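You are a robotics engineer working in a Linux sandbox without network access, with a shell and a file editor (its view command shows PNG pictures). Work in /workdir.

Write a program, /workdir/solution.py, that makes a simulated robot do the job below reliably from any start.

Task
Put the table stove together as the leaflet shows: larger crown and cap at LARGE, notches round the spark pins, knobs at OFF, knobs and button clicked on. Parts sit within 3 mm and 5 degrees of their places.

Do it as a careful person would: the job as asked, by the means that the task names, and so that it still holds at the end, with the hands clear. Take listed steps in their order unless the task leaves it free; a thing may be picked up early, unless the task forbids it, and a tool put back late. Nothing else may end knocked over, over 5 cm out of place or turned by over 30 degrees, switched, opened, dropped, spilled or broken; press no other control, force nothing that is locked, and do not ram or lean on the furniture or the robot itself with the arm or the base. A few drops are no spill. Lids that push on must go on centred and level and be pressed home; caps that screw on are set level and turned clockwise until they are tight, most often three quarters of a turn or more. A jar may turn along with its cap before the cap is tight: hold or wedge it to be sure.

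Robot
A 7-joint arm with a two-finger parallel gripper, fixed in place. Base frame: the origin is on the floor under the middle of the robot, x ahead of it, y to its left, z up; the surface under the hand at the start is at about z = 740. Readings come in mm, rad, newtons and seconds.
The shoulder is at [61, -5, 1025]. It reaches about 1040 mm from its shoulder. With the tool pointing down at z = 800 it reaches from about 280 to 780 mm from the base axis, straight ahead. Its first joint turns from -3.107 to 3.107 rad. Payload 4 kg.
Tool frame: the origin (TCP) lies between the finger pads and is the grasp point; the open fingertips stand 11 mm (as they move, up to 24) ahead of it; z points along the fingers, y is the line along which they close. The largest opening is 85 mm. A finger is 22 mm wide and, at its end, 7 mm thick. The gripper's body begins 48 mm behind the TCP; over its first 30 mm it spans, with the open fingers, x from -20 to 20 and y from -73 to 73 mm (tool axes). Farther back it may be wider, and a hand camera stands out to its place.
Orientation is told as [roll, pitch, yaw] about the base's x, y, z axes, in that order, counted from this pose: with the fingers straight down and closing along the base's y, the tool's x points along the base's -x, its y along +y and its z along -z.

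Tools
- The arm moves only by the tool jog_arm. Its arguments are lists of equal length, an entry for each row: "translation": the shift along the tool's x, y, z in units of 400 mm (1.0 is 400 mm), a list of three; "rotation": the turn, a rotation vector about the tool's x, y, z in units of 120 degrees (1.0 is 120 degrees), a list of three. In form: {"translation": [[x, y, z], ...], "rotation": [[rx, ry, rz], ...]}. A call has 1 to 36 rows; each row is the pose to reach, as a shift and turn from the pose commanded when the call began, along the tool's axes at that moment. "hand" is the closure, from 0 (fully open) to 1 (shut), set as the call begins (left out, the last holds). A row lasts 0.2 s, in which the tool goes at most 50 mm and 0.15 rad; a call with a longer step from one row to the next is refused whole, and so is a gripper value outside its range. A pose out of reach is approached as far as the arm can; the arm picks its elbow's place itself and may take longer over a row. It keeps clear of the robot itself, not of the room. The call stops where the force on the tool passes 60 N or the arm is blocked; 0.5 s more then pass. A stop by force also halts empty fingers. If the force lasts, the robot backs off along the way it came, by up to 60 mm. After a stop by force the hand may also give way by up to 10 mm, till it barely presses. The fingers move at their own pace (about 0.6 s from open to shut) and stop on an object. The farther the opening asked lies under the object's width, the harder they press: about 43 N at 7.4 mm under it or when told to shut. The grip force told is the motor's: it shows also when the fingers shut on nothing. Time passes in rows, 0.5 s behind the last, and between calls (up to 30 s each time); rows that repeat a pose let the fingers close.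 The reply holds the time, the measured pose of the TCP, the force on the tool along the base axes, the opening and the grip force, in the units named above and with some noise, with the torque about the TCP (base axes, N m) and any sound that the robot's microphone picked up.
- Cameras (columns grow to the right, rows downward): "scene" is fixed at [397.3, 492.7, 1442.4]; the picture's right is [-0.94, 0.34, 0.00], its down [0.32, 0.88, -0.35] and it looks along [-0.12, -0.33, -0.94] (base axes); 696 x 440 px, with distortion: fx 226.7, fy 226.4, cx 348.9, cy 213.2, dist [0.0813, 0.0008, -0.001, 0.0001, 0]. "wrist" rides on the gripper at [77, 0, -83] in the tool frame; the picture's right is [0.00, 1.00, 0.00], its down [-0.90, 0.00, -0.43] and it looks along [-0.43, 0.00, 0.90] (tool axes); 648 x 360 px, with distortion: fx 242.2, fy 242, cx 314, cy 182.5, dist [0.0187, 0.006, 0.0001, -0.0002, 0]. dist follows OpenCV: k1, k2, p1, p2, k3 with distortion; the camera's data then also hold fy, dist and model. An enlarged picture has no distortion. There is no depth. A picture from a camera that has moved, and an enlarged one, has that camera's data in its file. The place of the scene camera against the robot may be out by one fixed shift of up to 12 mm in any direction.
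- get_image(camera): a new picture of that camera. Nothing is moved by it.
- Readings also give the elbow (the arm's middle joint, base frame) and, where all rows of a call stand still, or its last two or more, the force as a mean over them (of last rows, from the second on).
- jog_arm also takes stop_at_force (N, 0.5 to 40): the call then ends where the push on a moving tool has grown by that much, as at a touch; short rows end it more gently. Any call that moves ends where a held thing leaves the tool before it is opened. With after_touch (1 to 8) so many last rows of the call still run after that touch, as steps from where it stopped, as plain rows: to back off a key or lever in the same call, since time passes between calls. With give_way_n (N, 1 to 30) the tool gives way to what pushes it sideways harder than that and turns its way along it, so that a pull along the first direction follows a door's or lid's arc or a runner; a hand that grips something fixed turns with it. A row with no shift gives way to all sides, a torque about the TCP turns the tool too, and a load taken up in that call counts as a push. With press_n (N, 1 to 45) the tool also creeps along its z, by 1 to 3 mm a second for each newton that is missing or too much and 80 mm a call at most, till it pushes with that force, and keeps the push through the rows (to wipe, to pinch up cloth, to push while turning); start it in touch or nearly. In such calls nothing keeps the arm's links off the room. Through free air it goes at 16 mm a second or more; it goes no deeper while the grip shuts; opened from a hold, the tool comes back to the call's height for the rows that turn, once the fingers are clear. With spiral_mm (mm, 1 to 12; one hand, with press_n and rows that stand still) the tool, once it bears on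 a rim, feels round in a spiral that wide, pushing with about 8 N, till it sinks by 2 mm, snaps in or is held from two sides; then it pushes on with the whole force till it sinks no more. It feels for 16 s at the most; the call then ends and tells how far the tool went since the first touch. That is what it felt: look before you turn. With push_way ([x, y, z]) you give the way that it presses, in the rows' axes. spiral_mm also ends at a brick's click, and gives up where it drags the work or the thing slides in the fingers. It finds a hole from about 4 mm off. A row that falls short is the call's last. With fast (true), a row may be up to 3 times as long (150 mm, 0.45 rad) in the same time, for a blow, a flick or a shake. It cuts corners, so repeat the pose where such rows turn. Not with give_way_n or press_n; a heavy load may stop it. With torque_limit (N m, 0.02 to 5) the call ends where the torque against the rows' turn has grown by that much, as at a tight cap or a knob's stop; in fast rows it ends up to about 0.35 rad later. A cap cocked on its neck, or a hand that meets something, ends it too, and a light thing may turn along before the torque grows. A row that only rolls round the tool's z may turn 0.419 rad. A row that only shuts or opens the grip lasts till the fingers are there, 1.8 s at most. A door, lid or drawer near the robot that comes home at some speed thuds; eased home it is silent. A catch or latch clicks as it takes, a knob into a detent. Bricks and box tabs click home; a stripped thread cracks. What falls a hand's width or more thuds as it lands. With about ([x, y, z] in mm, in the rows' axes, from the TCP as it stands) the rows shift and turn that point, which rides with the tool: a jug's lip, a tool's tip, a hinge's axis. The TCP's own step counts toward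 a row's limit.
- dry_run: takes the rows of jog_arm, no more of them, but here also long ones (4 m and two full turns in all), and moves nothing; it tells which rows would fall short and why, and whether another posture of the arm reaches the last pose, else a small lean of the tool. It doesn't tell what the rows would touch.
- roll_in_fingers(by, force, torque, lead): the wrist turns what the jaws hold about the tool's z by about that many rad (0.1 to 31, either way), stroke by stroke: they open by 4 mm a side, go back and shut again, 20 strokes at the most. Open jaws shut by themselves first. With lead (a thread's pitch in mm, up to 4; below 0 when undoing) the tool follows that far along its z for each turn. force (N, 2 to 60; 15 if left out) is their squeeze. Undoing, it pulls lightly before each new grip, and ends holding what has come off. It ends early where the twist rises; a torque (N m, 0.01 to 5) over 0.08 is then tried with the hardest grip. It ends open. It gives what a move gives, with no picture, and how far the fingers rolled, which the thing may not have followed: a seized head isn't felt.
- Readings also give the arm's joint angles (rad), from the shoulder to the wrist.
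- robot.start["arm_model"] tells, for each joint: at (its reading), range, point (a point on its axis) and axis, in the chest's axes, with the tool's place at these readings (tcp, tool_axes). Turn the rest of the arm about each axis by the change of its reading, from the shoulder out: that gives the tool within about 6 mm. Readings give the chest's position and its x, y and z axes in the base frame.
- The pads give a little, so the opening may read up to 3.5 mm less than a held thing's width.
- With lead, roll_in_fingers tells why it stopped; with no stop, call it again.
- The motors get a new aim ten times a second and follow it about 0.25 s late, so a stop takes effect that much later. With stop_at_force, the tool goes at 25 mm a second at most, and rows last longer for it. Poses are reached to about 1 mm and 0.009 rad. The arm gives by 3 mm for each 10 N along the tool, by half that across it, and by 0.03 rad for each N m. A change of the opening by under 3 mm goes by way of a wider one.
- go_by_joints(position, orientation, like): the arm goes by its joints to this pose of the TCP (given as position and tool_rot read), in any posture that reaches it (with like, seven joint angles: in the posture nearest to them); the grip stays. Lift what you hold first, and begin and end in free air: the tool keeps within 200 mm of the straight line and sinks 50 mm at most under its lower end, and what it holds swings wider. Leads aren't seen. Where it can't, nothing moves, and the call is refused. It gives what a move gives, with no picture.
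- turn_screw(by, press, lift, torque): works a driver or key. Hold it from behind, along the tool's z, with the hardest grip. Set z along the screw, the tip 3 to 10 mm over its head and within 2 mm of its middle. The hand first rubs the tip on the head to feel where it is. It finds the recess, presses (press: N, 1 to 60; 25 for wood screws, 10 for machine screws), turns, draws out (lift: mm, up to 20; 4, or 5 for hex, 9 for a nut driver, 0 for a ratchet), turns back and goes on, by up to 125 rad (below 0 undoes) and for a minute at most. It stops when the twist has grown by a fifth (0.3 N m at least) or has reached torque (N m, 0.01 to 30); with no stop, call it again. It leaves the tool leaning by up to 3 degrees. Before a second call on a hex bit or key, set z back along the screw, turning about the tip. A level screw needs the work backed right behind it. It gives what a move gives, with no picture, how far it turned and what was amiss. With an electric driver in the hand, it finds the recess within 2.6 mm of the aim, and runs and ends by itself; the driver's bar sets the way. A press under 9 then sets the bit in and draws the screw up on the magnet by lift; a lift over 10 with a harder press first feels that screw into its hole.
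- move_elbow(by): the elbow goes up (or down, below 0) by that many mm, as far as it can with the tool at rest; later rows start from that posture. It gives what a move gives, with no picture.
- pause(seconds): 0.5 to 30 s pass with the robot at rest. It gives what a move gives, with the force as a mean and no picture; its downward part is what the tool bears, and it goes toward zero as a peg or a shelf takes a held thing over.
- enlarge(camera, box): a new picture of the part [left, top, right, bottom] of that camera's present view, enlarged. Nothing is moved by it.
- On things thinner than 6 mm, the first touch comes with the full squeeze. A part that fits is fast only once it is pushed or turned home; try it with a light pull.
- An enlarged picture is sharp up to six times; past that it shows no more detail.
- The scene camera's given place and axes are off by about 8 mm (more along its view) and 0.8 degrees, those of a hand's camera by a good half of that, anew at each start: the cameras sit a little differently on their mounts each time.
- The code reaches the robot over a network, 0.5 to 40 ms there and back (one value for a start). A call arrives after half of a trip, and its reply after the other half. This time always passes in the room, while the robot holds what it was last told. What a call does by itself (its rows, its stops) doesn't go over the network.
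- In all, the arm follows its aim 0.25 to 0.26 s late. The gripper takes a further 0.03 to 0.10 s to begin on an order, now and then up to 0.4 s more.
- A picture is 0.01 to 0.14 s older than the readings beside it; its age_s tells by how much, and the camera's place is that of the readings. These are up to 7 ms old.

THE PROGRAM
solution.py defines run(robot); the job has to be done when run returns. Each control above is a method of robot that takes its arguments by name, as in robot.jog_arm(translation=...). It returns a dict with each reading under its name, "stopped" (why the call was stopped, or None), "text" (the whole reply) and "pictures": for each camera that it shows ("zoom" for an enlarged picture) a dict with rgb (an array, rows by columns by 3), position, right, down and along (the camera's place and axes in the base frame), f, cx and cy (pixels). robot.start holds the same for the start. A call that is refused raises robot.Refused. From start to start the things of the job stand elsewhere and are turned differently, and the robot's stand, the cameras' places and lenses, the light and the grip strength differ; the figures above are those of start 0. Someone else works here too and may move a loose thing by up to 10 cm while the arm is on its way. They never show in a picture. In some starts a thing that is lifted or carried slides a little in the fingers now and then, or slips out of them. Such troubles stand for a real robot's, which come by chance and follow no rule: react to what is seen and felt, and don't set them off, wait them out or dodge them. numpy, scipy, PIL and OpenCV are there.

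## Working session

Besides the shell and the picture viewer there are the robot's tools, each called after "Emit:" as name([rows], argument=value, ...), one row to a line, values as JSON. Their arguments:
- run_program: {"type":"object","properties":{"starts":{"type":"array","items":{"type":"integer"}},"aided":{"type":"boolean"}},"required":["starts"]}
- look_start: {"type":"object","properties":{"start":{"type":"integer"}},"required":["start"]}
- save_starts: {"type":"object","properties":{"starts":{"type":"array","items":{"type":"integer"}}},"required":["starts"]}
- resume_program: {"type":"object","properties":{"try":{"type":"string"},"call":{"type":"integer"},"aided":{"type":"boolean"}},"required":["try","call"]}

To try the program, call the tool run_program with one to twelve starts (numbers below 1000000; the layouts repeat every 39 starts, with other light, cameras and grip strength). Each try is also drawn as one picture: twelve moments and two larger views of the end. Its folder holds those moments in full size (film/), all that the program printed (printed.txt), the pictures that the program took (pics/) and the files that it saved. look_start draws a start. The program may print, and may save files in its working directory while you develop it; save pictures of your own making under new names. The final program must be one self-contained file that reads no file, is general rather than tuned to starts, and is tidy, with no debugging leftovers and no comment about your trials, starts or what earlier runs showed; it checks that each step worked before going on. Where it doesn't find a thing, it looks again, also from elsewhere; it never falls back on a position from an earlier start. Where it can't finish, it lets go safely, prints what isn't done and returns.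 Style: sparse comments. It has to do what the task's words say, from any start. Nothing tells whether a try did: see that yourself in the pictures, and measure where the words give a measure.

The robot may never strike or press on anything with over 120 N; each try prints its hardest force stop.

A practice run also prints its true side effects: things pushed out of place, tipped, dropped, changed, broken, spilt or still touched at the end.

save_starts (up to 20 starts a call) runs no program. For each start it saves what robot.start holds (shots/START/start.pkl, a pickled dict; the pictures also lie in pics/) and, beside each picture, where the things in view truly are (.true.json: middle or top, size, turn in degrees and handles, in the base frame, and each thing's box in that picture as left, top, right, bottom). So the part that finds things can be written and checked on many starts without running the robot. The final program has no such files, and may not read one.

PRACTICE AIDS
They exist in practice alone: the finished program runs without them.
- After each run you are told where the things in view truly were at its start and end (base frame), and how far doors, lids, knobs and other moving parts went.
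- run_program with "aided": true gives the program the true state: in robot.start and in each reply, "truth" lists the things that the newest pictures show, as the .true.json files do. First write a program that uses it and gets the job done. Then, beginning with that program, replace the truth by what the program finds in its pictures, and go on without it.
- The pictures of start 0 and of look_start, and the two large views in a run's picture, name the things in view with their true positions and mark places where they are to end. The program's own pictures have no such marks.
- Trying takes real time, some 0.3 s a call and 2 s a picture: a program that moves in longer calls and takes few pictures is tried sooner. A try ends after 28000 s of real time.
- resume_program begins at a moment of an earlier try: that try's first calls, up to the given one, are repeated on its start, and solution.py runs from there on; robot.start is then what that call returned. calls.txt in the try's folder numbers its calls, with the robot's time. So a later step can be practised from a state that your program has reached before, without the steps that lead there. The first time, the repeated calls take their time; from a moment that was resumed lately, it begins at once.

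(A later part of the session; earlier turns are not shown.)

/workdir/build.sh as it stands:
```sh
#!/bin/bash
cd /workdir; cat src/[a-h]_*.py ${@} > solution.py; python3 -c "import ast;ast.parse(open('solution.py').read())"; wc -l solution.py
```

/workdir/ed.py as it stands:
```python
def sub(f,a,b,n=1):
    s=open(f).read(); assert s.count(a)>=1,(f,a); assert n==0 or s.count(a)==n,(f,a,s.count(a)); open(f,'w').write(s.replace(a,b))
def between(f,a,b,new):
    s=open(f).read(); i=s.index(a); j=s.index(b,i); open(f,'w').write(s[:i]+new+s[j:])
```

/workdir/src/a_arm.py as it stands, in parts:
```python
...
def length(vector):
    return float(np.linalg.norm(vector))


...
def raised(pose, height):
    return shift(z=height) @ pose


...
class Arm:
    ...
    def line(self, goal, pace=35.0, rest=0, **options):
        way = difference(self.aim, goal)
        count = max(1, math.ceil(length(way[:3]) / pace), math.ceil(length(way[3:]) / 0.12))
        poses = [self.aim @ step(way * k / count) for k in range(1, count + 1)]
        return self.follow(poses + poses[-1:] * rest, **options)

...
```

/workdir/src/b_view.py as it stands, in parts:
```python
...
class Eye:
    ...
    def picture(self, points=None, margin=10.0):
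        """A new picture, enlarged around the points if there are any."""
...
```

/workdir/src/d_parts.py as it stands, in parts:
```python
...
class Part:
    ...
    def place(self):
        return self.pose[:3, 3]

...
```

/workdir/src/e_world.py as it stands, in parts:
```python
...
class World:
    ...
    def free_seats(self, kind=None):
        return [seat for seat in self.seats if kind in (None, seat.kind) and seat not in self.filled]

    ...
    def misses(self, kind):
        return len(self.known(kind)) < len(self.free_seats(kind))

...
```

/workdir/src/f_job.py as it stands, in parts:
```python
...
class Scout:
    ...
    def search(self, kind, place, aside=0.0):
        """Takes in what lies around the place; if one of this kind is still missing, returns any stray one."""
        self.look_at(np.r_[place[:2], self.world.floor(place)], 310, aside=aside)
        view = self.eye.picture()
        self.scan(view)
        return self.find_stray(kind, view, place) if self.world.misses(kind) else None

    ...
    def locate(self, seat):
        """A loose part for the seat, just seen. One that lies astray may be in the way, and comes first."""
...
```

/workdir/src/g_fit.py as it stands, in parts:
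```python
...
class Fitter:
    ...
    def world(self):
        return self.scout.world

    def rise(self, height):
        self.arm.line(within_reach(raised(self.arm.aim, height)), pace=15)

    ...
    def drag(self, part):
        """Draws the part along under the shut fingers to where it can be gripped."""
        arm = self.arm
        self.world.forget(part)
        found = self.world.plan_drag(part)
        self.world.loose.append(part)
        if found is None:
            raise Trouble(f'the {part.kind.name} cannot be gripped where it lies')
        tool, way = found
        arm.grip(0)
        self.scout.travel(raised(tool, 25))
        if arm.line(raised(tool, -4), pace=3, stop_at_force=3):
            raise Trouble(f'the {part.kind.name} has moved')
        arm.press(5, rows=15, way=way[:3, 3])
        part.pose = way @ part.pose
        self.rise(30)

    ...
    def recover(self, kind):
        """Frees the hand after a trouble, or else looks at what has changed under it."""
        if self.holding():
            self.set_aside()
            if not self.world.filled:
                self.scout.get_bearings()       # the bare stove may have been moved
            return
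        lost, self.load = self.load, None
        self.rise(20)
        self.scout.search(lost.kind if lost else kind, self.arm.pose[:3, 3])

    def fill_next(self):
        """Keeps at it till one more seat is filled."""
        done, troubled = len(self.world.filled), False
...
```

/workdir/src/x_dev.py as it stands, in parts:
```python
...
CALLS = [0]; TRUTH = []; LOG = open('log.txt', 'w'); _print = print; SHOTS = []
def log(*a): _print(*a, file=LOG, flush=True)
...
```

Emit:
run_program(starts=[115,120], aided=true)

```text
start 115: the program ran to its end; ended at 389 s after 290 calls; force stops 0; side effects: none; picture: runs/031_start115/film.png
truly, at the start (base frame, mm): table stove middle [415.0, 30.0, 780.0], turned -89.0 degrees; drip pan middle [289.0, 513.0, 751.0], turned -14.0 degrees; large notched crown middle [530.0, 319.0, 754.0], turned 160.0 degrees; large flame cap middle [425.0, 328.0, 750.0], turned -89.0 degrees; square pan support middle [485.0, 542.0, 766.0], turned 82.0 degrees; knob bezel middle [338.0, 319.0, 753.0], turned -89.0 degrees; drip pan middle [311.0, -440.0, 751.0], turned -90.0 degrees; small notched crown middle [631.0, -255.0, 750.0], turned 151.0 degrees; small flame cap middle [443.0, -267.0, 750.0], turned -90.0 degrees; square pan support middle [498.0, -476.0, 766.0], turned -83.0 degrees; knob bezel middle [355.0, -260.0, 753.0], turned -90.0 degrees; pointer knob middle [226.0, 131.0, 752.0], turned -4.0 degrees; pointer knob middle [277.0, -277.0, 756.0], turned -142.0 degrees; spark button middle [339.0, -342.0, 751.0], turned -60.0 degrees; large burner tray middle [396.0, 425.0, 745.0], turned -89.0 degrees; stove leaflet middle [763.0, 25.0, 873.0], turned -80.0 degrees
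truly, at the end (base frame, mm): table stove middle [415.0, 30.0, 780.0], turned -89.0 degrees; drip pan middle [433.0, 141.0, 802.0], turned -73.0 degrees; large notched crown middle [433.0, 141.0, 813.0], turned -179.0 degrees; large flame cap middle [433.0, 141.0, 825.0], turned -121.0 degrees; square pan support middle [433.0, 141.0, 818.0], turned 1.0 degrees; knob bezel middle [306.0, 138.0, 797.0], turned -148.0 degrees; drip pan middle [437.0, -79.0, 802.0], turned -47.0 degrees; small notched crown middle [438.0, -79.0, 813.0], turned -179.0 degrees; small flame cap middle [438.0, -79.0, 825.0], turned -51.0 degrees; square pan support middle [438.0, -79.0, 818.0], turned 1.0 degrees; knob bezel middle [311.0, -82.0, 797.0], turned -19.0 degrees; pointer knob middle [306.0, 138.0, 813.0], turned -89.0 degrees; pointer knob middle [311.0, -82.0, 813.0], turned -89.0 degrees; spark button middle [308.0, 28.0, 805.0], turned 2.0 degrees; stove leaflet middle [763.0, 25.0, 873.0], turned -80.0 degrees
The stove is put together.

start 120: the program ran to its end; ended at 475 s after 335 calls; force stops 0; side effects: none; picture: runs/031_start120/film.png
truly, at the start (base frame, mm): table stove middle [460.0, -21.0, 780.0], turned -91.0 degrees; drip pan middle [361.0, 450.0, 751.0], turned -90.0 degrees; large notched crown middle [722.0, 277.0, 750.0], turned -146.0 degrees; large flame cap middle [477.0, 258.0, 750.0], turned -164.0 degrees; square pan support middle [552.0, 507.0, 766.0], turned -103.0 degrees; knob bezel middle [405.0, 270.0, 753.0], turned -90.0 degrees; drip pan middle [361.0, -490.0, 751.0], turned -90.0 degrees; small notched crown middle [577.0, -289.0, 754.0], turned 10.0 degrees; small flame cap middle [493.0, -317.0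, 750.0], turned -90.0 degrees; square pan support middle [541.0, -515.0, 766.0], turned -74.0 degrees; knob bezel middle [405.0, -310.0, 753.0], turned -90.0 degrees; pointer knob middle [420.0, 330.0, 756.0], turned -120.0 degrees; pointer knob middle [342.0, -321.0, 756.0], turned -116.0 degrees; spark button middle [418.0, -354.0, 751.0], turned 156.0 degrees; small burner tray middle [465.0, -415.0, 745.0], turned -90.0 degrees; stove leaflet middle [779.0, -116.0, 873.0], turned -88.0 degrees
truly, at the end (base frame, mm): table stove middle [460.0, -21.0, 780.0], turned -91.0 degrees; drip pan middle [483.0, 88.0, 802.0], turned 139.0 degrees; large notched crown middle [483.0, 88.0, 813.0], turned 178.0 degrees; large flame cap middle [484.0, 88.0, 825.0], turned 96.0 degrees; square pan support middle [477.0, -131.0, 818.0], turned 179.0 degrees; knob bezel middle [357.0, 92.0, 797.0], turned -98.0 degrees; drip pan middle [478.0, -132.0, 802.0], turned -32.0 degrees; small notched crown middle [478.0, -132.0, 813.0], turned 179.0 degrees; small flame cap middle [478.0, -133.0, 825.0], turned -57.0 degrees; square pan support middle [483.0, 88.0, 818.0], turned -1.0 degrees; knob bezel middle [351.0, -129.0, 797.0], turned -62.0 degrees; pointer knob middle [356.0, 92.0, 813.0], turned -92.0 degrees; pointer knob middle [351.0, -128.0, 813.0], turned -92.0 degrees; spark button middle [353.0, -18.0, 805.0], turned -162.0 degrees; stove leaflet middle [779.0, -116.0, 873.0], turned -88.0 degrees
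Trying again: the arm was stopped on its way: stopped in row 7: the held thing left the tool; the commanded pose is now the measured one.
The stove is put together.
```

```bash
cd /workdir && grep -n ">>>" runs/031_start115/log.txt runs/031_start120/log.txt | cut -c1-200; grep -n "dragged" -B14 -A14 runs/031_start115/log.txt | cut -c1-220
```

```text
runs/031_start115/log.txt:418:>>> The stove is put together.
runs/031_start120/log.txt:213:>>> Trying again: the arm was stopped on its way: stopped in row 7: the held thing left the tool; the commanded pose is now the measured one.
runs/031_start120/log.txt:216:>>> search pan support misses
runs/031_start120/log.txt:251:>>> search pan support misses
runs/031_start120/log.txt:253:>>> search pan support misses
runs/031_start120/log.txt:256:>>> search pan support misses
runs/031_start120/log.txt:258:>>> search pan support misses
runs/031_start120/log.txt:260:>>> search pan support misses
runs/031_start120/log.txt:263:>>> search pan support level
runs/031_start120/log.txt:471:>>> The stove is put together.
```

```bash
cd /workdir && sed -n 196,270p runs/031_start120/log.txt | cut -c1-230; grep -n "knob score" runs/031_start115/log.txt | cut -c1-200 | head -20
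```

```text
seated small cap
  147 jog {'translation': 13} [496.9 257.8 940. ] [ 0.62  0.48  0.13  1.59 -0.07  0.96  0.03] [-0.7 -0.5  0.3] 63.1 0.0 
  148 jog {'translation': 8} [509.1 461.8 967.3] [ 0.81  0.74  0.03  1.03 -0.03  1.2   0.02] [0.9 0.5 0.4] 63.1 0.0 
149 recognise<examine pan support score 0.96 sight 1.00 swell -0.1 [-0. -0.  0. -0.  0.  0.] [552.2 505.8 742. ] lean 1.5 TRUE d=[ 0.4 -0.6 -0.9] yaw 0 tilt 1
  150 jog {'translation': 4, 'hand': 0.2941176470588235} [509.1 461.6 967.1] [ 0.81  0.74  0.03  1.04 -0.03  1.2   0.02] [ 0.4  0.9 -0.3] 60.4 0.0 
  151 jog {'translation': 11} [539.1 447.6 846.8] [ 0.84  1.03  0.24  0.83 -0.19  1.32 -0.89] [0.9 0.5 0. ] 60.4 0.1 
152 measure<approach pan support score 0.96 sight 1.00 swell -0.2 [-0.1 -0.   0.1 -0.1 -0.1 -0. ] [552.2 505.8 742.1] lean 1.4 TRUE d=[ 0.3 -0.7 -0.8] yaw 0 tilt 1
152 measure<approach pan support score 0.96 sight 0.86 swell -0.2 [ 0. -0.  0. -0. -0. -0.] [552.2 505.8 742.1] lean 1.4 TRUE d=[ 0.3 -0.7 -0.8] yaw 0 tilt 1
  153 jog {'translation': 2} [539.2 447.9 841.8] [ 0.84  1.03  0.24  0.83 -0.19  1.31 -0.88] [ 0.1 -0.6  0. ] 60.4 0.1 
  154 jog {'translation': 9, 'stop_at_force': 4} [539.3 447.4 796.3] [ 0.84  1.08  0.23  0.88 -0.2   1.22 -0.88] [0.6 0.2 0.1] 60.4 0.1 
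  155 jog {'translation': 4, 'hand': 0.5882352941176471} [539.2 447.2 797.3] [ 0.84  1.08  0.23  0.88 -0.2   1.22 -0.88] [1.4 0.2 0.4] 48.2 32.9 
156 pick<fill pan support score 0.87 sight 0.73 swell -0.3 [-0.9 -0.2 -0.   0.1 -0.1  0. ] [551.9 504.8 742.3] lean 1.4 TRUE d=[-0.  -0.7 -0.7] yaw 0 tilt 1
156 pick<fill pan support score 0.88 sight 0.73 swell -0.3 [-0.  0. -0.  0. -0. -0.] [551.9 504.8 742.3] lean 1.4 TRUE d=[-0.  -0.7 -0.7] yaw 0 tilt 1
156 pick<fill pan support score 0.86 sight 0.73 swell -0.3 [-0.  0. -0.  0. -0. -0.] [551.9 504.8 742.3] lean 1.4 TRUE d=[-0.  -0.7 -0.7] yaw 0 tilt 1
156 pick<fill pan support score 0.88 sight 0.73 swell -0.3 [-0.  0. -0.  0. -0. -0.] [551.9 504.8 742.3] lean 1.4 TRUE d=[-0.  -0.7 -0.7] yaw 0 tilt 1
  157 jog {'translation': 3} [539.2 446.5 827.2] [ 0.84  1.05  0.23  0.85 -0.19  1.28 -0.89] [ 1.2 -0.2 -5.5] 48.2 32.3 
  158 jog {'translation': 13} [526.  337.4 917. ] [ 0.76  0.74  0.24  1.2  -0.15  1.23 -0.65] [ 2.7 -2.6  0.4] 35.1 0.1 stopped in row 7: the held thing left the tool; the commande
>>> Trying again: the arm was stopped on its way: stopped in row 7: the held thing left the tool; the commanded pose is now the measured one.
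  159 jog {'translation': 2} [524.1 340.1 937. ] [ 0.76  0.72  0.24  1.16 -0.15  1.28 -0.65] [ 0.2 -0.7 -0.1] 35.1 0.1 
  160 jog {'translation': 8} [473.2 305.3 958.6] [ 0.66  0.44  0.04  1.59 -0.03  0.94  0.02] [-0.2  0.6 -0.1] 35.1 0.0 
>>> search pan support misses
  162 jog {'translation': 15} [ 490.8 -164.3  963.3] [-0.04  0.34  0.43  1.77 -0.2   0.91  0.19] [-0.5 -0.3  0.6] 35.1 0.1 
  163 jog {'translation': 11} [ 500.3 -468.4  968.4] [-0.58  0.76  0.53  1.06 -0.41  1.24  0.24] [-0.1  0.  -0.2] 35.1 0.1 
164 recognise<examine pan support score 0.95 sight 1.00 swell -0.1 [-0. -0.  0. -0.  0. -0.] [ 541.4 -515.4  741.8] lean 1.5 TRUE d=[ 0.6 -1.  -1.2] yaw -0 tilt 1
  165 jog {'translation': 4, 'hand': 0.2941176470588235} [ 500.2 -468.4  967.9] [-0.58  0.76  0.53  1.06 -0.41  1.24  0.24] [ 0.2  0.4 -0.8] 60.6 0.0 
  166 jog {'translation': 7} [ 483.4 -531.7  845.9] [-0.75  1.14  0.56  0.65 -0.51  1.46 -0.21] [ 0.3  0.3 -0.4] 60.6 0.1 
167 measure<approach pan support score 0.94 sight 1.00 swell -0.2 [ 0.   0.3  0.2 -0.  -0.1  0. ] [ 541.3 -515.1  742. ] lean 1.4 TRUE d=[ 0.5 -0.7 -0.9] yaw -0 tilt 1
167 measure<approach pan support score 0.94 sight 0.86 swell -0.2 [ 0. -0.  0. -0. -0.  0.] [ 541.3 -515.1  742. ] lean 1.4 TRUE d=[ 0.5 -0.7 -0.9] yaw -0 tilt 1
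  168 jog {'translation': 2} [ 482.8 -532.8  840.1] [-0.75  1.14  0.56  0.65 -0.51  1.45 -0.21] [ 0.1  0.4 -0.2] 60.6 0.1 
  169 jog {'translation': 9, 'stop_at_force': 4} [ 483.1 -532.2  795.2] [-0.75  1.18  0.55  0.71 -0.52  1.36 -0.19] [0.7 0.2 0. ] 60.6 0.0 
  170 jog {'translation': 4, 'hand': 0.5882352941176471} [ 482.3 -533.1  795.7] [-0.75  1.19  0.55  0.71 -0.52  1.36 -0.19] [1.1 0.1 0.2] 47.7 32.7 
171 pick<fill pan support score 0.90 sight 0.74 swell -0.2 [-0.8 -0.4 -0.   0.1 -0.1 -0. ] [ 541.2 -515.3  742. ] lean 1.4 TRUE d=[ 0.3 -0.8 -1. ] yaw 0 tilt 1
171 pick<fill pan support score 0.91 sight 0.74 swell -0.2 [-0.  0. -0.  0. -0. -0.] [ 541.2 -515.3  742. ] lean 1.4 TRUE d=[ 0.3 -0.8 -1. ] yaw 0 tilt 1
171 pick<fill pan support score 0.91 sight 0.74 swell -0.2 [-0.  0. -0.  0. -0. -0.] [ 541.2 -515.3  741.9] lean 1.3 TRUE d=[ 0.3 -0.8 -1. ] yaw 0 tilt 1
171 pick<fill pan support score 0.92 sight 0.74 swell -0.2 [-0.  0. -0.  0. -0. -0.] [ 541.2 -515.3  741.9] lean 1.4 TRUE d=[ 0.3 -0.8 -1. ] yaw 0 tilt 1
  172 jog {'translation': 3} [ 482.4 -533.   824. ] [-0.75  1.16  0.55  0.67 -0.5   1.43 -0.21] [-0.3 -0.8 -5.3] 47.7 32.8 
  173 jog {'translation': 14} [ 482.4 -131.6  914.9] [ 0.02  0.48  0.47  1.73 -0.25  1.    0.06] [-0.4  0.3 -3.9] 47.7 32.6 
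  174 jog {'translation': 6} [482.9  28.  888.4] [ 0.28  0.46  0.3   1.83 -0.17  0.87  0.08] [ 0.2  0.2 -4.8] 47.7 33.4 
175 check_load<g pan support score 0.22 sight 0.73 swell -0.2 [-0.3  0.   0.8 -0.1 -0.   0.3] [483.4  88.5 835.3] lean 0.0 TRUE d=[ 0.4  1.5 15.3] yaw -0 tilt 4
175 check_load<g pan support score 0.19 sight 0.74 swell -0.2 [-0.9 -0.1  0.1 -0.2 -0.9  0.4] [483.2  88.3 834.4] lean 0.9 TRUE d=[-0.2  1.4 14.5] yaw -0 tilt 4
175 check_load<g pan support score 0.17 sight 0.74 swell -0.2 [-0.4  0.   0.4 -0.5  0.   0.2] [483.4  88.2 834.4] lean 0.5 TRUE d=[ 0.4  1.4 14.5] yaw -0 tilt 4
175 check_load<g pan support score 0.19 sight 0.73 swell -0.2 [ 0.1  0.   1.1 -0.   3.5 -0.4] [482.6  88.5 835.6] lean 3.5 TRUE d=[ 1.   1.5 15.6] yaw -1 tilt 4
175 check_load<g pan support score 0.31 sight 0.77 swell -0.2 [-0.4 -0.1 -5.4 -1.3 -0.   0.5] [483.1  87.7 822.8] lean 1.2 TRUE d=[0.1 1.2 2.8] yaw 0 tilt 4
175 check_load<g pan support score 0.90 sight 0.77 swell -0.2 [-0.4 -1.1 -0.2 -4.4  0.3  0.2] [483.2  84.7 819.7] lean 4.4 TRUE d=[ 0.3 -0.5 -0.4] yaw -0 tilt 4
slide pan support [ -3.8   0.8 -14.9   0.3   4.4   0.2] 47.7
  176 jog {'translation': 2} [483.4  25.6 895. ] [ 0.2   0.45  0.27  1.83 -0.25  0.89  0.18] [-0.7  0.5 -5.2] 47.7 33.0 
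  177 jog {'translation': 11, 'stop_at_force': 6} [482.8  25.3 863.3] [ 0.18  0.5   0.25  1.87 -0.27  0.8   0.2 ] [ 0.1  0.2 -4.1] 47.7 32.7 
down pan support [-0.2 -0.1 -0.2  0.  -0.1 -0.1] False [ 0.1  0.2 -4.1]
home pan support True [-0.2 -0.1 -0.2  0.  -0.1 -0.1] []
  178 jog {'translation': 4, 'hand': 0.2941176470588235} [482.8  25.3 863.3] [ 0.18  0.5   0.25  1.87 -0.27  0.8   0.2 ] [ 0.2 -0.3 -0.7] 59.7 0.0 
  179 jog {'translation': 3} [483.1  25.4 908.8] [ 0.2   0.42  0.27  1.81 -0.23  0.93  0.16] [ 0.2 -0.3  0.2] 59.7 0.0 
180 is_seated<g pan support score 0.85 sight 0.87 swell -0.2 [ 0.2  0.1  0.  -0.   0.   0.1] [483.2  88.1 794.7] lean 0.0 TRUE d=[ 0.2  0.1 -0.3] yaw -0 tilt 0
seated pan support
  181 jog {'translation': 7} [ 435.8 -118.1 1015.1] [ 0.06  0.17  0.43  1.79 -0.09  1.1   0.1 ] [0.1 0.3 0.3] 59.7 0.0 
183 stray1 pan support score 0.14 sight 0.95 swell -0.1 [ 0.5  0.2  0.7  0.4 -0.   0. ] [ 496.8 -145.6  791.2] lean 40.5 TRUE d=[   8.8 -219.4   -9.2] yaw -10 tilt 0
>>> search pan support misses
  184 jog {'translation': 10} [ 534.4 -405.2  958.4] [-0.45  0.72  0.52  1.17 -0.39  1.17  0.25] [ 0.   0.  -0.8] 59.7 0.0 
>>> search pan support misses
  187 jog {'translation': 9} [ 297.  -365.8  959.3] [-0.47  0.31  0.68  1.86 -0.29  0.88  0.29] [0.  0.3 0.2] 59.7 0.1 
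189 stray1 pan support score 0.00 sight 0.88 swell -0.6 [-0.8 -0.3  0.6 -1.3  0.5 -0.1] [ 217.6 -419.2  779. ] lean 6.3 TRUE d=[-266.7 -505.   -16.1] yaw 2 tilt 0
>>> search pan support misses
  190 jog {'translation': 12} [316.4 -19.3 962.6] [ 0.15  0.16  0.27  2.01 -0.03  1.21  0.05] [-0.2 -1.2 -0.3] 59.7 0.0 
>>> search pan support misses
  192 jog {'translation': 12} [312.9 333.2 958.7] [ 0.78  0.25 -0.16  1.89  0.06  0.83 -0.05] [ 0.1  0.1 -0.3] 59.7 0.0 
>>> search pan support misses
  194 jog {'translation': 9} [550.2 359.1 960. ] [ 0.6   0.65 -0.05  1.22  0.03  1.1  -0.01] [-0.3 -0.5  0.2] 59.7 0.0 
196 recognise<examine pan support score 0.98 sight 1.00 swell -0.2 [-0. -0.  0. -0.  0.  0.] [541.9 479.2 741.7] lean 1.4 TRUE d=[ 0.1 -0.3 -1.2] yaw 0 tilt 1
>>> search pan support level
  197 jog {'translation': 4} [498.5 435.3 968.3] [ 0.74  0.68 -0.08  1.16  0.07  1.14 -0.04] [0.9 0.7 0.8] 59.7 0.0 
198 recognise<examine pan support score 0.98 sight 1.00 swell -0.1 [-0. -0.  0. -0.  0. -0.] [542.  478.8 742.1] lean 1.5 TRUE d=[ 0.2 -0.6 -0.9] yaw 0 tilt 1
  199 jog {'translation': 4, 'hand': 0.2941176470588235} [498.5 435.2 968.4] [ 0.74  0.67 -0.08  1.16  0.07  1.14 -0.04] [-0.4 -0.1 -0.2] 59.7 0.0 
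  200 jog {'translation': 7} [484.8 497.3 845.9] [ 0.81  1.03 -0.17  0.82  0.16  1.32  0.34] [-0.1  0.9  0.7] 59.7 0.1 
201 measure<approach pan support score 0.90 sight 1.00 swell -0.1 [ 0.2  0.1  0.1  0.  -0.  -0. ] [542.  479.1 742.2] lean 1.5 TRUE d=[ 0.1 -0.4 -0.8] yaw 0 tilt 1
201 measure<approach pan support score 0.89 sight 0.86 swell -0.2 [ 0.1  0.   0.  -0.  -0.  -0. ] [542.  479.1 742.2] lean 1.5 TRUE d=[ 0.1 -0.3 -0.8] yaw 0 tilt 1
  202 jog {'translation': 2} [483.7 497.9 840.7] [ 0.81  1.04 -0.17  0.83  0.16  1.31  0.34] [ 0.3  0.1 -0.6] 59.7 0.0 
17:28 recognise<examine knob score 0.90 sight 1.00 swell -0.1 [-0.  -0.   0.   0.1  0.2 -0.6] [ 277.5 -277.   744. ] lean 0.3 TRUE d=[0.5 0.1 0.5] yaw -0 tilt 0
19:32 recognise<examine knob score 0.89 sight 1.00 swell -0.3 [ 0.3  0.7 -1.1  0.7 -0.2  1.7] [226.1 130.9 740. ] lean 0.0 TRUE d=[ 0.1 -0.1  0.5] yaw -0 tilt 0
313:220 recognise<examine knob score 0.86 sight 1.00 swell -0.2 [ 0.1 -0.   0.4  0.7  0.3  1.5] [225.9 130.9 740.4] lean 0.1 TRUE d=[-0.1 -0.1  0.9] yaw -0 tilt 0
316:223 measure<approach knob score 0.84 sight 1.00 swell -0.0 [-0.1  0.  -0.5 -0.1  0.   0.1] [225.9 130.8 739.9] lean 0.1 TRUE d=[-0.2 -0.2  0.4] yaw -0 tilt 0
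317:223 measure<approach knob score 0.82 sight 1.00 swell -0.0 [-0.  0. -0. -0. -0. -0.] [225.9 130.8 739.9] lean 0.1 TRUE d=[-0.2 -0.2  0.4] yaw -0 tilt 0
318:223 measure<approach knob score 0.84 sight 1.00 swell -0.0 [-0.   0.  -0.1  0.   0.   0.3] [225.8 130.8 740. ] lean 0.0 TRUE d=[-0.2 -0.2  0.5] yaw 0 tilt 0
322:227 pick<fill knob score 0.82 sight 0.54 swell 0.2 [-0.5 -0.5 -0.2  0.   0.1 -0. ] [225.8 130.7 740. ] lean 0.1 TRUE d=[-0.2 -0.2 -0.5] yaw 0 tilt 0
323:227 pick<fill knob score 0.81 sight 0.53 swell 0.2 [-0.1  0.  -0.1 -0.   0.  -0. ] [225.8 130.6 739.9] lean 0.1 TRUE d=[-0.2 -0.3 -0.6] yaw 0 tilt 0
324:227 pick<fill knob score 0.84 sight 0.54 swell 0.2 [ 0.1 -0.   0.   0.1  0.7  0.2] [225.8 130.6 740. ] lean 0.8 TRUE d=[-0.2 -0.2 -0.5] yaw 0 tilt 0
325:227 pick<fill knob score 0.81 sight 0.53 swell 0.2 [-0.1  0.  -0.1 -0.   0.  -0. ] [225.8 130.6 739.9] lean 0.1 TRUE d=[-0.2 -0.3 -0.6] yaw 0 tilt 0
328:230 check_load<g knob score 0.94 sight 0.54 swell 0.2 [-0.4 -0.1 -0.5  0.4 -0.   0.6] [306.  139.4 833.7] lean 0.3 TRUE d=[-0.   0.3 -0.8] yaw 1 tilt 0
329:230 check_load<g knob score 0.96 sight 0.54 swell 0.2 [-0.2 -0.1 -0.4  0.4  0.6  0.7] [306.  139.4 833.8] lean 0.7 TRUE d=[ 0.1  0.3 -0.7] yaw 1 tilt 0
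330:230 check_load<g knob score 0.94 sight 0.53 swell 0.2 [-0.3 -0.1 -0.4  0.3  0.   0.5] [306.  139.4 833.7] lean 0.2 TRUE d=[ 0.   0.4 -0.8] yaw 1 tilt 0
342:239 recognise<examine knob score 0.89 sight 1.00 swell -0.0 [-0.1 -0.  -0.1 -0.1  0.5  0.2] [ 277.2 -276.8  743.6] lean 0.4 TRUE d=[0.2 0.3 0.1] yaw 0 tilt 0
345:242 measure<approach knob score 0.86 sight 1.00 swell 0.0 [-0.2 -0.1  0.1  0.2  0.3  0.2] [ 277.  -276.6  743.7] lean 0.1 TRUE d=[0.  0.4 0.2] yaw 0 tilt 0
346:242 measure<approach knob score 0.83 sight 1.00 swell 0.0 [-0. -0. -0.  0.  0. -0.] [ 277.  -276.6  743.7] lean 0.1 TRUE d=[0.  0.4 0.2] yaw 0 tilt 0
347:242 measure<approach knob score 0.81 sight 1.00 swell -0.0 [ 0.   0.  -0.   0.   0.   0.1] [ 277.  -276.6  743.7] lean 0.0 TRUE d=[0.  0.4 0.2] yaw 0 tilt 0
351:246 pick<fill knob score 0.84 sight 0.51 swell 0.2 [-0.2  0.6  0.3 -0.   0.3  0.5] [ 277.9 -275.5  744.1] lean 0.2 TRUE d=[-0.1  0.5 -0.4] yaw 1 tilt 0
352:246 pick<fill knob score 0.82 sight 0.50 swell 0.2 [ 0.1  0.   0.2 -0.1  0.  -0.3] [ 277.9 -275.5  744.3] lean 0.3 TRUE d=[-0.   0.5 -0.2] yaw 1 tilt 0
353:246 pick<fill knob score 0.84 sight 0.50 swell 0.2 [ 0.2  0.   0.4 -0.1  0.5 -0.2] [ 277.9 -275.6  744.5] lean 0.7 TRUE d=[ 0.1  0.3 -0. ] yaw 1 tilt 0
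```

```bash
cd /workdir && cat > e1.py <<'EOF'
from ed import *
f='src/g_fit.py'
sub(f,"""        self.rise(20)
        self.scout.search(lost.kind if lost else kind, self.arm.pose[:3, 3])
""","""        self.rise(20)
        self.scout.search(lost.kind if lost else kind, self.arm.pose[:3, 3])
        if lost and self.world.misses(lost.kind):
            self.scout.search(lost.kind, lost.move.part.place)
""")
EOF
python3 e1.py; cat > src/x_drag.py <<'EOF'


def truth_of(kind, place):
    ts = [t for t in TRUTH if 'size' in t and t['name'].split()[-1] == kind.name.split()[-1] and (kind.name.split()[0] not in ('large', 'small') or t['name'].split()[0] == kind.name.split()[0])]
    return min(ts, key=lambda t: length(place[:2] - t['centre'][:2]), default=None)
class Dragger(Fitter):
    def fill_next(self):
        seat = self.world.free_seats()[0]
        if seat.kind.toppled:
            part = self.scout.locate(seat); was = part.middle
            try:
                self.drag(part)
                self.eye.picture(); t = truth_of(seat.kind, part.middle)
                log('>>> DRAG', seat.kind.name, 'planned', (part.middle - was).round(), 'true', (np.array(t['centre']) - was).round(), t['tilt'], CALLS[0])
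            except Trouble as t: log('>>> drag failed', t); self.recover(seat.kind)
        super().fill_next()
Fitter = Dragger
EOF
./build.sh src/x_dev.py src/x_drag.py
```

```text
1909 solution.py
```

Emit:
run_program(starts=[115,116], aided=true)

```text
start 115: the program ran to its end; ended at 496 s after 349 calls; force stops 0; side effects: none; picture: runs/032_start115/film.png
truly, at the start (base frame, mm): table stove middle [415.0, 30.0, 780.0], turned -89.0 degrees; drip pan middle [289.0, 513.0, 751.0], turned -14.0 degrees; large notched crown middle [530.0, 319.0, 754.0], turned 160.0 degrees; large flame cap middle [425.0, 328.0, 750.0], turned -89.0 degrees; square pan support middle [485.0, 542.0, 766.0], turned 82.0 degrees; knob bezel middle [338.0, 319.0, 753.0], turned -89.0 degrees; drip pan middle [311.0, -440.0, 751.0], turned -90.0 degrees; small notched crown middle [631.0, -255.0, 750.0], turned 151.0 degrees; small flame cap middle [443.0, -267.0, 750.0], turned -90.0 degrees; square pan support middle [498.0, -476.0, 766.0], turned -83.0 degrees; knob bezel middle [355.0, -260.0, 753.0], turned -90.0 degrees; pointer knob middle [226.0, 131.0, 752.0], turned -4.0 degrees; pointer knob middle [277.0, -277.0, 756.0], turned -142.0 degrees; spark button middle [339.0, -342.0, 751.0], turned -60.0 degrees; large burner tray middle [396.0, 425.0, 745.0], turned -89.0 degrees; stove leaflet middle [763.0, 25.0, 873.0], turned -80.0 degrees
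truly, at the end (base frame, mm): table stove middle [415.0, 30.0, 780.0], turned -89.0 degrees; drip pan middle [433.0, 141.0, 802.0], turned -74.0 degrees; large notched crown middle [433.0, 141.0, 813.0], turned -179.0 degrees; large flame cap middle [433.0, 141.0, 825.0], turned -108.0 degrees; square pan support middle [433.0, 141.0, 818.0], turned 1.0 degrees; knob bezel middle [306.0, 138.0, 797.0], turned -148.0 degrees; drip pan middle [438.0, -79.0, 802.0], turned -46.0 degrees; small notched crown middle [438.0, -79.0, 813.0], turned -179.0 degrees; small flame cap middle [438.0, -79.0, 825.0], turned -59.0 degrees; square pan support middle [438.0, -79.0, 818.0], turned 1.0 degrees; knob bezel middle [312.0, -82.0, 797.0], turned -19.0 degrees; pointer knob middle [306.0, 138.0, 813.0], turned -89.0 degrees; pointer knob middle [311.0, -82.0, 813.0], turned -88.0 degrees; spark button middle [308.0, 28.0, 805.0], turned 2.0 degrees; stove leaflet middle [763.0, 25.0, 873.0], turned -80.0 degrees
The stove is put together.

start 116: the program ran to its end; ended at 554 s after 381 calls; force stops 0; side effects: none; picture: runs/032_start116/film.png
truly, at the start (base frame, mm): table stove middle [443.0, -24.0, 780.0], turned -90.0 degrees; drip pan middle [361.0, 374.0, 751.0], turned -164.0 degrees; large notched crown middle [585.0, 277.0, 754.0], turned 145.0 degrees; large flame cap middle [493.0, 277.0, 750.0], turned -90.0 degrees; square pan support middle [541.0, 427.0, 767.0], turned -90.0 degrees; knob bezel middle [405.0, 270.0, 753.0], turned -90.0 degrees; drip pan middle [361.0, -490.0, 751.0], turned -90.0 degrees; small notched crown middle [600.0, -301.0, 754.0], turned -71.0 degrees; small flame cap middle [493.0, -317.0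, 750.0], turned -90.0 degrees; square pan support middle [541.0, -467.0, 767.0], turned -90.0 degrees; knob bezel middle [405.0, -310.0, 753.0], turned -90.0 degrees; pointer knob middle [267.0, 88.0, 752.0], turned -8.0 degrees; pointer knob middle [337.0, -310.0, 756.0], turned -60.0 degrees; spark button middle [347.0, -359.0, 751.0], turned -135.0 degrees; small burner tray middle [465.0, -415.0, 745.0], turned -90.0 degrees
truly, at the end (base frame, mm): table stove middle [443.0, -24.0, 780.0], turned -90.0 degrees; drip pan middle [463.0, 87.0, 802.0], turned 157.0 degrees; large notched crown middle [462.0, 87.0, 813.0], turned -180.0 degrees; large flame cap middle [462.0, 87.0, 825.0], turned -41.0 degrees; square pan support middle [462.0, 87.0, 818.0], turned -90.0 degrees; knob bezel middle [335.0, 86.0, 797.0], turned -177.0 degrees; drip pan middle [462.0, -134.0, 802.0], turned -53.0 degrees; small notched crown middle [463.0, -133.0, 813.0], turned -180.0 degrees; small flame cap middle [462.0, -133.0, 825.0], turned -50.0 degrees; square pan support middle [463.0, -133.0, 818.0], turned -90.0 degrees; knob bezel middle [336.0, -133.0, 797.0], turned -120.0 degrees; pointer knob middle [336.0, 86.0, 813.0], turned -90.0 degrees; pointer knob middle [336.0, -134.0, 813.0], turned -90.0 degrees; spark button middle [336.0, -24.0, 805.0], turned -99.0 degrees; stove leaflet middle [804.0, 1.0, 873.0], turned -80.0 degrees
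Trying again: the arm was stopped on its way: stopped in row 3: the held thing left the tool; the commanded pose is now the measured one.
The stove is put together.
```

```bash
cd /workdir && grep ">>>" runs/032_start11[56]/log.txt | grep -v dragged| cut -c1-200; grep -h "dragged" -B4 runs/032_start115/log.txt | cut -c1-260
```

```text
runs/032_start115/log.txt:>>> drag failed the large crown has moved
runs/032_start115/log.txt:>>> search large crown level
runs/032_start115/log.txt:>>> drag failed the small crown has moved
runs/032_start115/log.txt:>>> search small crown level
runs/032_start115/log.txt:>>> DRAG large cap planned [17. 10.  0.] true [17. 11.  1.] 0 133
runs/032_start115/log.txt:>>> DRAG small cap planned [-10. -17.   0.] true [ -9. -17.   1.] 0 158
runs/032_start115/log.txt:>>> DRAG knob planned [-10.  17.   0.] true [-10.  17.  -0.] 0 257
runs/032_start115/log.txt:>>> DRAG knob planned [ 17. -10.   0.] true [ 17. -10.   0.] 0 284
runs/032_start115/log.txt:>>> DRAG spark button planned [-10.  17.   0.] true [-10.  16.   0.] 0 313
runs/032_start115/log.txt:>>> The stove is put together.
runs/032_start116/log.txt:>>> drag failed the large crown has moved
runs/032_start116/log.txt:>>> search large crown level
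runs/032_start116/log.txt:>>> Trying again: the arm was stopped on its way: stopped in row 3: the held thing left the tool; the commanded pose is now the measured one.
runs/032_start116/log.txt:>>> search large crown stray
runs/032_start116/log.txt:>>> drag failed the small crown has moved
runs/032_start116/log.txt:>>> search small crown level
runs/032_start116/log.txt:>>> DRAG large cap planned [-17.  10.   0.] true [-16.   9.   2.] 0 168
runs/032_start116/log.txt:>>> DRAG small cap planned [-17. -10.   0.] true [-14. -11.   2.] 0 193
runs/032_start116/log.txt:>>> DRAG knob planned [ 0. 20.  0.] true [-1. 20.  0.] 0 291
runs/032_start116/log.txt:>>> DRAG knob planned [ 10. -17.   0.] true [ 10. -17.   0.] 0 318
runs/032_start116/log.txt:>>> DRAG spark button planned [20.  0.  0.] true [19. -0.  1.] 0 345
runs/032_start116/log.txt:>>> The stove is put together.
  129 jog {'translation': 5} [425.3 327.9 805.3] [ 0.62  0.72 -0.16  1.67  0.15  0.76 -0.16] [-0.2 -0.3  0.1] 0.1 23.1 
  130 jog {'translation': 10, 'stop_at_force': 3} [426.7 327.4 779.4] [ 0.63  0.77 -0.15  1.68  0.16  0.7  -0.17] [-0.1  0.4  0.7] 0.1 29.5 stopped in row 10: the force on the tool changed by as much 
  131 jog {'translation': 15, 'press_n': 5} [444.5 337.6 779.1] [ 0.62  0.8  -0.15  1.61  0.16  0.74 -0.15] [-2.5 -0.4  4.8] 0.1 30.3 
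  132 jog {'translation': 2} [444.  336.9 807.2] [ 0.62  0.75 -0.16  1.59  0.15  0.81 -0.15] [-0.6 -0.1 -1.2] 0.1 22.8 
>>> dragged large cap [443.   337.33 743.42]
--
  154 jog {'translation': 5} [ 443.9 -266.5  805.1] [-0.48  0.68  0.2   1.76 -0.19  0.72  0.08] [-0.4  0.4  0.5] 0.0 31.8 
  155 jog {'translation': 10, 'stop_at_force': 3} [ 444.  -265.9  779.3] [-0.49  0.73  0.19  1.78 -0.21  0.66  0.09] [-0.7  0.2  0.4] 0.0 30.1 stopped in row 10: the force on the tool changed by as much 
  156 jog {'translation': 15, 'press_n': 5} [ 435.6 -283.5  779.3] [-0.53  0.73  0.18  1.77 -0.2   0.66  0.13] [0.7 1.6 5.6] 0.0 29.6 
  157 jog {'translation': 3} [ 434.6 -283.1  806.7] [-0.52  0.68  0.2   1.75 -0.19  0.73  0.12] [0.1 0.2 0.5] 0.0 32.2 
>>> dragged small cap [ 433.26 -283.84  743.58]
--
  253 jog {'translation': 3} [219.9 126.4 816.1] [ 0.49  0.37 -0.23  2.44  0.18  0.49 -0.17] [ 0.4 -0.1  0.3] 0.0 29.9 
  254 jog {'translation': 10, 'stop_at_force': 3} [220.4 126.3 790.1] [ 0.53  0.46 -0.18  2.48  0.23  0.37 -0.21] [0.3 0.4 0. ] 0.0 30.3 stopped in row 10: the force on the tool changed by as much 
  255 jog {'translation': 15, 'press_n': 5} [211.  143.9 790.1] [ 0.61  0.47 -0.18  2.46  0.2   0.38 -0.27] [ 0.  -1.   4.6] 0.0 30.0 
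  256 jog {'translation': 2} [210.5 143.8 819.2] [ 0.56  0.36 -0.24  2.43  0.15  0.5  -0.23] [ 0.3 -0.8  0. ] 0.0 30.1 
>>> dragged knob [215.72 148.22 739.91]
--
  280 jog {'translation': 5} [ 277.9 -277.2  819.1] [-0.66  0.48  0.33  2.14 -0.28  0.56  0.33] [ 0.  -1.  -0.3] 0.1 31.7 
  281 jog {'translation': 10, 'stop_at_force': 3} [ 277.2 -276.4  793. ] [-0.69  0.55  0.29  2.16 -0.33  0.47  0.36] [0.4 0.1 0.3] 0.1 32.2 stopped in row 10: the force on the tool changed by as much 
  282 jog {'translation': 15, 'press_n': 5} [ 293.9 -286.2  792.8] [-0.67  0.57  0.29  2.11 -0.32  0.51  0.33] [-1.4  0.8  5.7] 0.1 29.5 
  283 jog {'translation': 3} [ 294.5 -286.   821.8] [-0.64  0.5   0.33  2.09 -0.28  0.59  0.3 ] [-0.8 -0.2 -0.6] 0.1 31.7 
>>> dragged knob [ 294.47 -286.68  743.42]
--
  309 jog {'translation': 6} [ 339.8 -341.   807.5] [-0.66  0.64  0.33  1.86 -0.3   0.69  0.29] [0.1 0.3 0.4] 0.0 31.8 
  310 jog {'translation': 10, 'stop_at_force': 3} [ 340.2 -341.   781.7] [-0.68  0.69  0.3   1.88 -0.33  0.62  0.31] [-1.4  0.7  0.7] 0.0 29.9 stopped in row 10: the force on the tool changed by as much 
  311 jog {'translation': 15, 'press_n': 5} [ 331.1 -325.2  781.7] [-0.67  0.67  0.29  1.94 -0.33  0.58  0.31] [ 0.  -0.7  3.3] 0.0 29.6 
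  312 jog {'translation': 3} [ 330.2 -323.3  809.9] [-0.65  0.6   0.33  1.93 -0.3   0.65  0.28] [-0.1  0.7 -0.1] 0.0 32.1 
>>> dragged spark button [ 329.54 -324.18  744.02]
```

```bash
cd /workdir && cat > e1.py <<'EOF'
from ed import *
f='src/g_fit.py'
sub(f,"arm.line(raised(tool, -4), pace=3, stop_at_force=3)","arm.line(raised(tool, -0.7 * part.kind.height), pace=3, stop_at_force=3)")
EOF
python3 e1.py; ./build.sh src/x_dev.py src/x_topple.py; mkdir -p old/src_033; cp src/* old/src_033/
```

```text
1944 solution.py
```

Emit:
run_program(starts=[126,127,128,129], aided=true)

```text
start 126: the program ran to its end; ended at 1225 s after 678 calls; force stops 0; side effects: none; picture: runs/033_start126/film.png
truly, at the start (base frame, mm): table stove middle [395.0, 433.0, 780.0], turned -46.0 degrees; drip pan middle [17.0, 629.0, 751.0], turned -117.0 degrees; large notched crown middle [290.0, 718.0, 754.0], turned 62.0 degrees; large flame cap middle [188.0, 651.0, 750.0], turned -45.0 degrees; square pan support middle [85.0, 816.0, 766.0], turned 41.0 degrees; knob bezel middle [131.0, 583.0, 753.0], turned -45.0 degrees; drip pan middle [637.0, 15.0, 751.0], turned -45.0 degrees; small notched crown middle [653.0, 289.0, 754.0], turned -127.0 degrees; small flame cap middle [641.0, 173.0, 750.0], turned -42.0 degrees; square pan support middle [808.0, 124.0, 766.0], turned -140.0 degrees; knob bezel middle [541.0, 173.0, 753.0], turned -45.0 degrees; pointer knob middle [144.0, 387.0, 752.0], turned 76.0 degrees; pointer knob middle [497.0, 87.0, 756.0], turned -42.0 degrees; spark button middle [561.0, 56.0, 751.0], turned -10.0 degrees; small burner tray middle [658.0, 141.0, 745.0], turned -45.0 degrees
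truly, at the end (base frame, mm): table stove middle [395.0, 433.0, 780.0], turned -46.0 degrees; drip pan middle [334.0, 526.0, 802.0], turned -113.0 degrees; large notched crown middle [179.0, 550.0, 776.0], turned -144.0 degrees; large flame cap middle [188.0, 651.0, 750.0], turned -45.0 degrees; square pan support middle [333.0, 526.0, 818.0], turned 44.0 degrees; knob bezel middle [242.0, 438.0, 797.0], turned -111.0 degrees; drip pan middle [486.0, 367.0, 802.0], turned 20.0 degrees; small notched crown middle [485.0, 367.0, 813.0], turned -136.0 degrees; small flame cap middle [486.0, 367.0, 825.0], turned -18.0 degrees; square pan support middle [485.0, 367.0, 818.0], turned -136.0 degrees; knob bezel middle [393.0, 279.0, 797.0], turned 50.0 degrees; pointer knob middle [241.0, 438.0, 813.0], turned -46.0 degrees; pointer knob middle [393.0, 279.0, 813.0], turned -46.0 degrees; spark button middle [317.0, 359.0, 805.0], turned -21.0 degrees; stove leaflet middle [608.0, 679.0, 873.0], turned -47.0 degrees
Trying again: the arm was stopped on its way: out of reach.
Trying again: the arm was stopped on its way: out of reach.
Trying again: the arm was stopped on its way: out of reach.
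Trying again: the arm was stopped on its way: out of reach.
Trying again: the arm was stopped on its way: out of reach.
Trying again: the arm was stopped on its way: out of reach.
Trying again: the arm was stopped on its way: out of reach.
Trying again: the arm was stopped on its way: out of reach.
Trying again: the arm was stopped on its way: out of reach.
Trying again: the arm was stopped on its way: out of reach.
The stove is put together.

start 127: the program ran to its end; ended at 1609 s after 892 calls; force stops 0; side effects: none; picture: runs/033_start127/film.png
truly, at the start (base frame, mm): table stove middle [411.0, 136.0, 780.0], turned -89.0 degrees; drip pan middle [311.0, 600.0, 751.0], turned -90.0 degrees; large notched crown middle [615.0, 398.0, 751.0], turned -26.0 degrees; large flame cap middle [441.0, 443.0, 750.0], turned 98.0 degrees; square pan support middle [491.0, 577.0, 767.0], turned -90.0 degrees; knob bezel middle [355.0, 420.0, 753.0], turned -90.0 degrees; drip pan middle [311.0, -340.0, 751.0], turned -90.0 degrees; small notched crown middle [633.0, -155.0, 750.0], turned -49.0 degrees; small flame cap middle [497.0, -176.0, 750.0], turned -52.0 degrees; square pan support middle [506.0, -388.0, 766.0], turned -11.0 degrees; knob bezel middle [355.0, -160.0, 753.0], turned -90.0 degrees; pointer knob middle [351.0, 489.0, 756.0], turned 118.0 degrees; pointer knob middle [287.0, -160.0, 756.0], turned -60.0 degrees; spark button middle [342.0, -256.0, 751.0], turned 25.0 degrees; small burner tray middle [415.0, -265.0, 745.0], turned -90.0 degrees
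truly, at the end (base frame, mm): table stove middle [411.0, 136.0, 780.0], turned -89.0 degrees; drip pan middle [429.0, 246.0, 802.0], turned -138.0 degrees; large notched crown middle [429.0, 246.0, 813.0], turned -179.0 degrees; large flame cap middle [429.0, 245.0, 825.0], turned 68.0 degrees; square pan support middle [428.0, 246.0, 818.0], turned -179.0 degrees; knob bezel middle [301.0, 244.0, 797.0], turned -159.0 degrees; drip pan middle [433.0, 26.0, 802.0], turned -9.0 degrees; small notched crown middle [432.0, 26.0, 813.0], turned -179.0 degrees; small flame cap middle [432.0, 27.0, 825.0], turned 133.0 degrees; square pan support middle [433.0, 26.0, 818.0], turned 1.0 degrees; knob bezel middle [306.0, 24.0, 797.0], turned -69.0 degrees; pointer knob middle [302.0, 244.0, 813.0], turned -89.0 degrees; pointer knob middle [404.0, -225.0, 756.0], turned -30.0 degrees; spark button middle [304.0, 134.0, 805.0], turned -164.0 degrees; stove leaflet middle [730.0, 133.0, 873.0], turned -90.0 degrees
Trying again: the arm was stopped on its way: out of reach.
Trying again: the arm was stopped on its way: out of reach.
Trying again: the arm was stopped on its way: out of reach.
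Trying again: the arm was stopped on its way: out of reach.
Trying again: the arm was stopped on its way: out of reach.
Trying again: the arm was stopped on its way: out of reach.
Trying again: the arm was stopped on its way: out of reach.
Trying again: the arm was stopped on its way: out of reach.
Trying again: the arm was stopped on its way: out of reach.
The stove is put together.

start 128: the program ran to its end; ended at 1512 s after 854 calls; force stops 0; side effects: none; picture: runs/033_start128/film.png
truly, at the start (base frame, mm): table stove middle [449.0, -68.0, 780.0], turned -93.0 degrees; drip pan middle [361.0, 400.0, 751.0], turned -90.0 degrees; large notched crown middle [657.0, 217.0, 751.0], turned -56.0 degrees; large flame cap middle [493.0, 227.0, 750.0], turned -90.0 degrees; square pan support middle [541.0, 377.0, 767.0], turned -90.0 degrees; knob bezel middle [405.0, 220.0, 753.0], turned -90.0 degrees; drip pan middle [361.0, -540.0, 751.0], turned -90.0 degrees; small notched crown middle [664.0, -338.0, 751.0], turned 69.0 degrees; small flame cap middle [493.0, -367.0, 750.0], turned -90.0 degrees; square pan support middle [541.0, -517.0, 767.0], turned -90.0 degrees; knob bezel middle [405.0, -360.0, 753.0], turned -90.0 degrees; pointer knob middle [354.0, 296.0, 756.0], turned 86.0 degrees; pointer knob middle [311.0, -338.0, 756.0], turned -40.0 degrees; spark button middle [425.0, -454.0, 751.0], turned 59.0 degrees; small burner tray middle [465.0, -465.0, 745.0], turned -90.0 degrees
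truly, at the end (base frame, mm): table stove middle [449.0, -68.0, 780.0], turned -93.0 degrees; drip pan middle [473.0, 41.0, 802.0], turned -129.0 degrees; large notched crown middle [474.0, 41.0, 813.0], turned 177.0 degrees; large flame cap middle [570.0, 261.0, 750.0], turned -25.0 degrees; square pan support middle [473.0, 41.0, 818.0], turned -93.0 degrees; knob bezel middle [336.0, -172.0, 797.0], turned 136.0 degrees; drip pan middle [462.0, -178.0, 802.0], turned 27.0 degrees; small notched crown middle [463.0, -178.0, 813.0], turned 177.0 degrees; small flame cap middle [463.0, -178.0, 825.0], turned 3.0 degrees; square pan support middle [463.0, -178.0, 818.0], turned -93.0 degrees; knob bezel middle [347.0, 48.0, 797.0], turned 65.0 degrees; pointer knob middle [347.0, 47.0, 813.0], turned -93.0 degrees; pointer knob middle [336.0, -172.0, 813.0], turned -93.0 degrees; spark button middle [342.0, -63.0, 805.0], turned 39.0 degrees; stove leaflet middle [806.0, -76.0, 873.0], turned -91.0 degrees
Trying again: something is in the way at the drip pan.
Trying again: the arm was stopped on its way: stopped in row 3: the held thing left the tool; the commanded pose is now the measured one.
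Trying again: the arm was stopped on its way: out of reach.
Trying again: the arm was stopped on its way: out of reach.
Trying again: the arm was stopped on its way: out of reach.
Trying again: the arm was stopped on its way: out of reach.
Trying again: the arm was stopped on its way: out of reach.
Trying again: the arm was stopped on its way: out of reach.
Trying again: the arm was stopped on its way: out of reach.
Trying again: something is in the way at the large cap.
Trying again: the arm was stopped on its way: out of reach.
Trying again: the arm was stopped on its way: out of reach.
Trying again: the arm was stopped on its way: stopped in row 3: the held thing left the tool; the commanded pose is now the measured one.
Trying again: the arm was stopped on its way: stopped in row 6: the held thing left the tool; the commanded pose is now the measured one.
The stove is put together.

start 129: the program ran to its end; ended at 1235 s after 708 calls; force stops 0; side effects: none; picture: runs/033_start129/film.png
truly, at the start (base frame, mm): table stove middle [459.0, 79.0, 780.0], turned -88.0 degrees; drip pan middle [362.0, 548.0, 751.0], turned -90.0 degrees; large notched crown middle [570.0, 381.0, 754.0], turned -10.0 degrees; large flame cap middle [495.0, 376.0, 750.0], turned -90.0 degrees; square pan support middle [542.0, 526.0, 767.0], turned -90.0 degrees; knob bezel middle [407.0, 368.0, 753.0], turned -90.0 degrees; drip pan middle [360.0, -379.0, 751.0], turned 39.0 degrees; small notched crown middle [613.0, -232.0, 754.0], turned 50.0 degrees; small flame cap middle [473.0, -225.0, 750.0], turned -7.0 degrees; square pan support middle [541.0, -367.0, 767.0], turned -90.0 degrees; knob bezel middle [405.0, -210.0, 753.0], turned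 -90.0 degrees; pointer knob middle [328.0, 430.0, 756.0], turned 105.0 degrees; pointer knob middle [267.0, -108.0, 752.0], turned 98.0 degrees; spark button middle [400.0, -275.0, 751.0], turned -108.0 degrees; small burner tray middle [465.0, -315.0, 745.0], turned -90.0 degrees
truly, at the end (base frame, mm): table stove middle [459.0, 79.0, 780.0], turned -88.0 degrees; drip pan middle [474.0, 189.0, 802.0], turned -137.0 degrees; large notched crown middle [474.0, 189.0, 813.0], turned -178.0 degrees; large flame cap middle [487.0, 343.0, 754.0], turned -121.0 degrees; square pan support middle [475.0, 189.0, 818.0], turned -88.0 degrees; knob bezel middle [357.0, -35.0, 797.0], turned -118.0 degrees; drip pan middle [483.0, -30.0, 802.0], turned 70.0 degrees; small notched crown middle [484.0, -31.0, 813.0], turned -178.0 degrees; small flame cap middle [483.0, -31.0, 825.0], turned 126.0 degrees; square pan support middle [484.0, -30.0, 818.0], turned -88.0 degrees; knob bezel middle [348.0, 185.0, 797.0], turned 2.0 degrees; pointer knob middle [348.0, 184.0, 813.0], turned -88.0 degrees; pointer knob middle [357.0, -35.0, 813.0], turned -88.0 degrees; spark button middle [353.0, 74.0, 805.0], turned -22.0 degrees; stove leaflet middle [796.0, 173.0, 873.0], turned -79.0 degrees
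Trying again: the small crown has moved.
Trying again: the arm was stopped on its way: out of reach.
Trying again: the arm was stopped on its way: out of reach.
Trying again: the arm was stopped on its way: out of reach.
Trying again: the arm was stopped on its way: out of reach.
Trying again: the arm was stopped on its way: out of reach.
Trying again: the arm was stopped on its way: out of reach.
Trying again: the arm was stopped on its way: out of reach.
Trying again: the arm was stopped on its way: out of reach.
Trying again: the arm was stopped on its way: out of reach.
Trying again: the arm was stopped on its way: out of reach.
The stove is put together.
```

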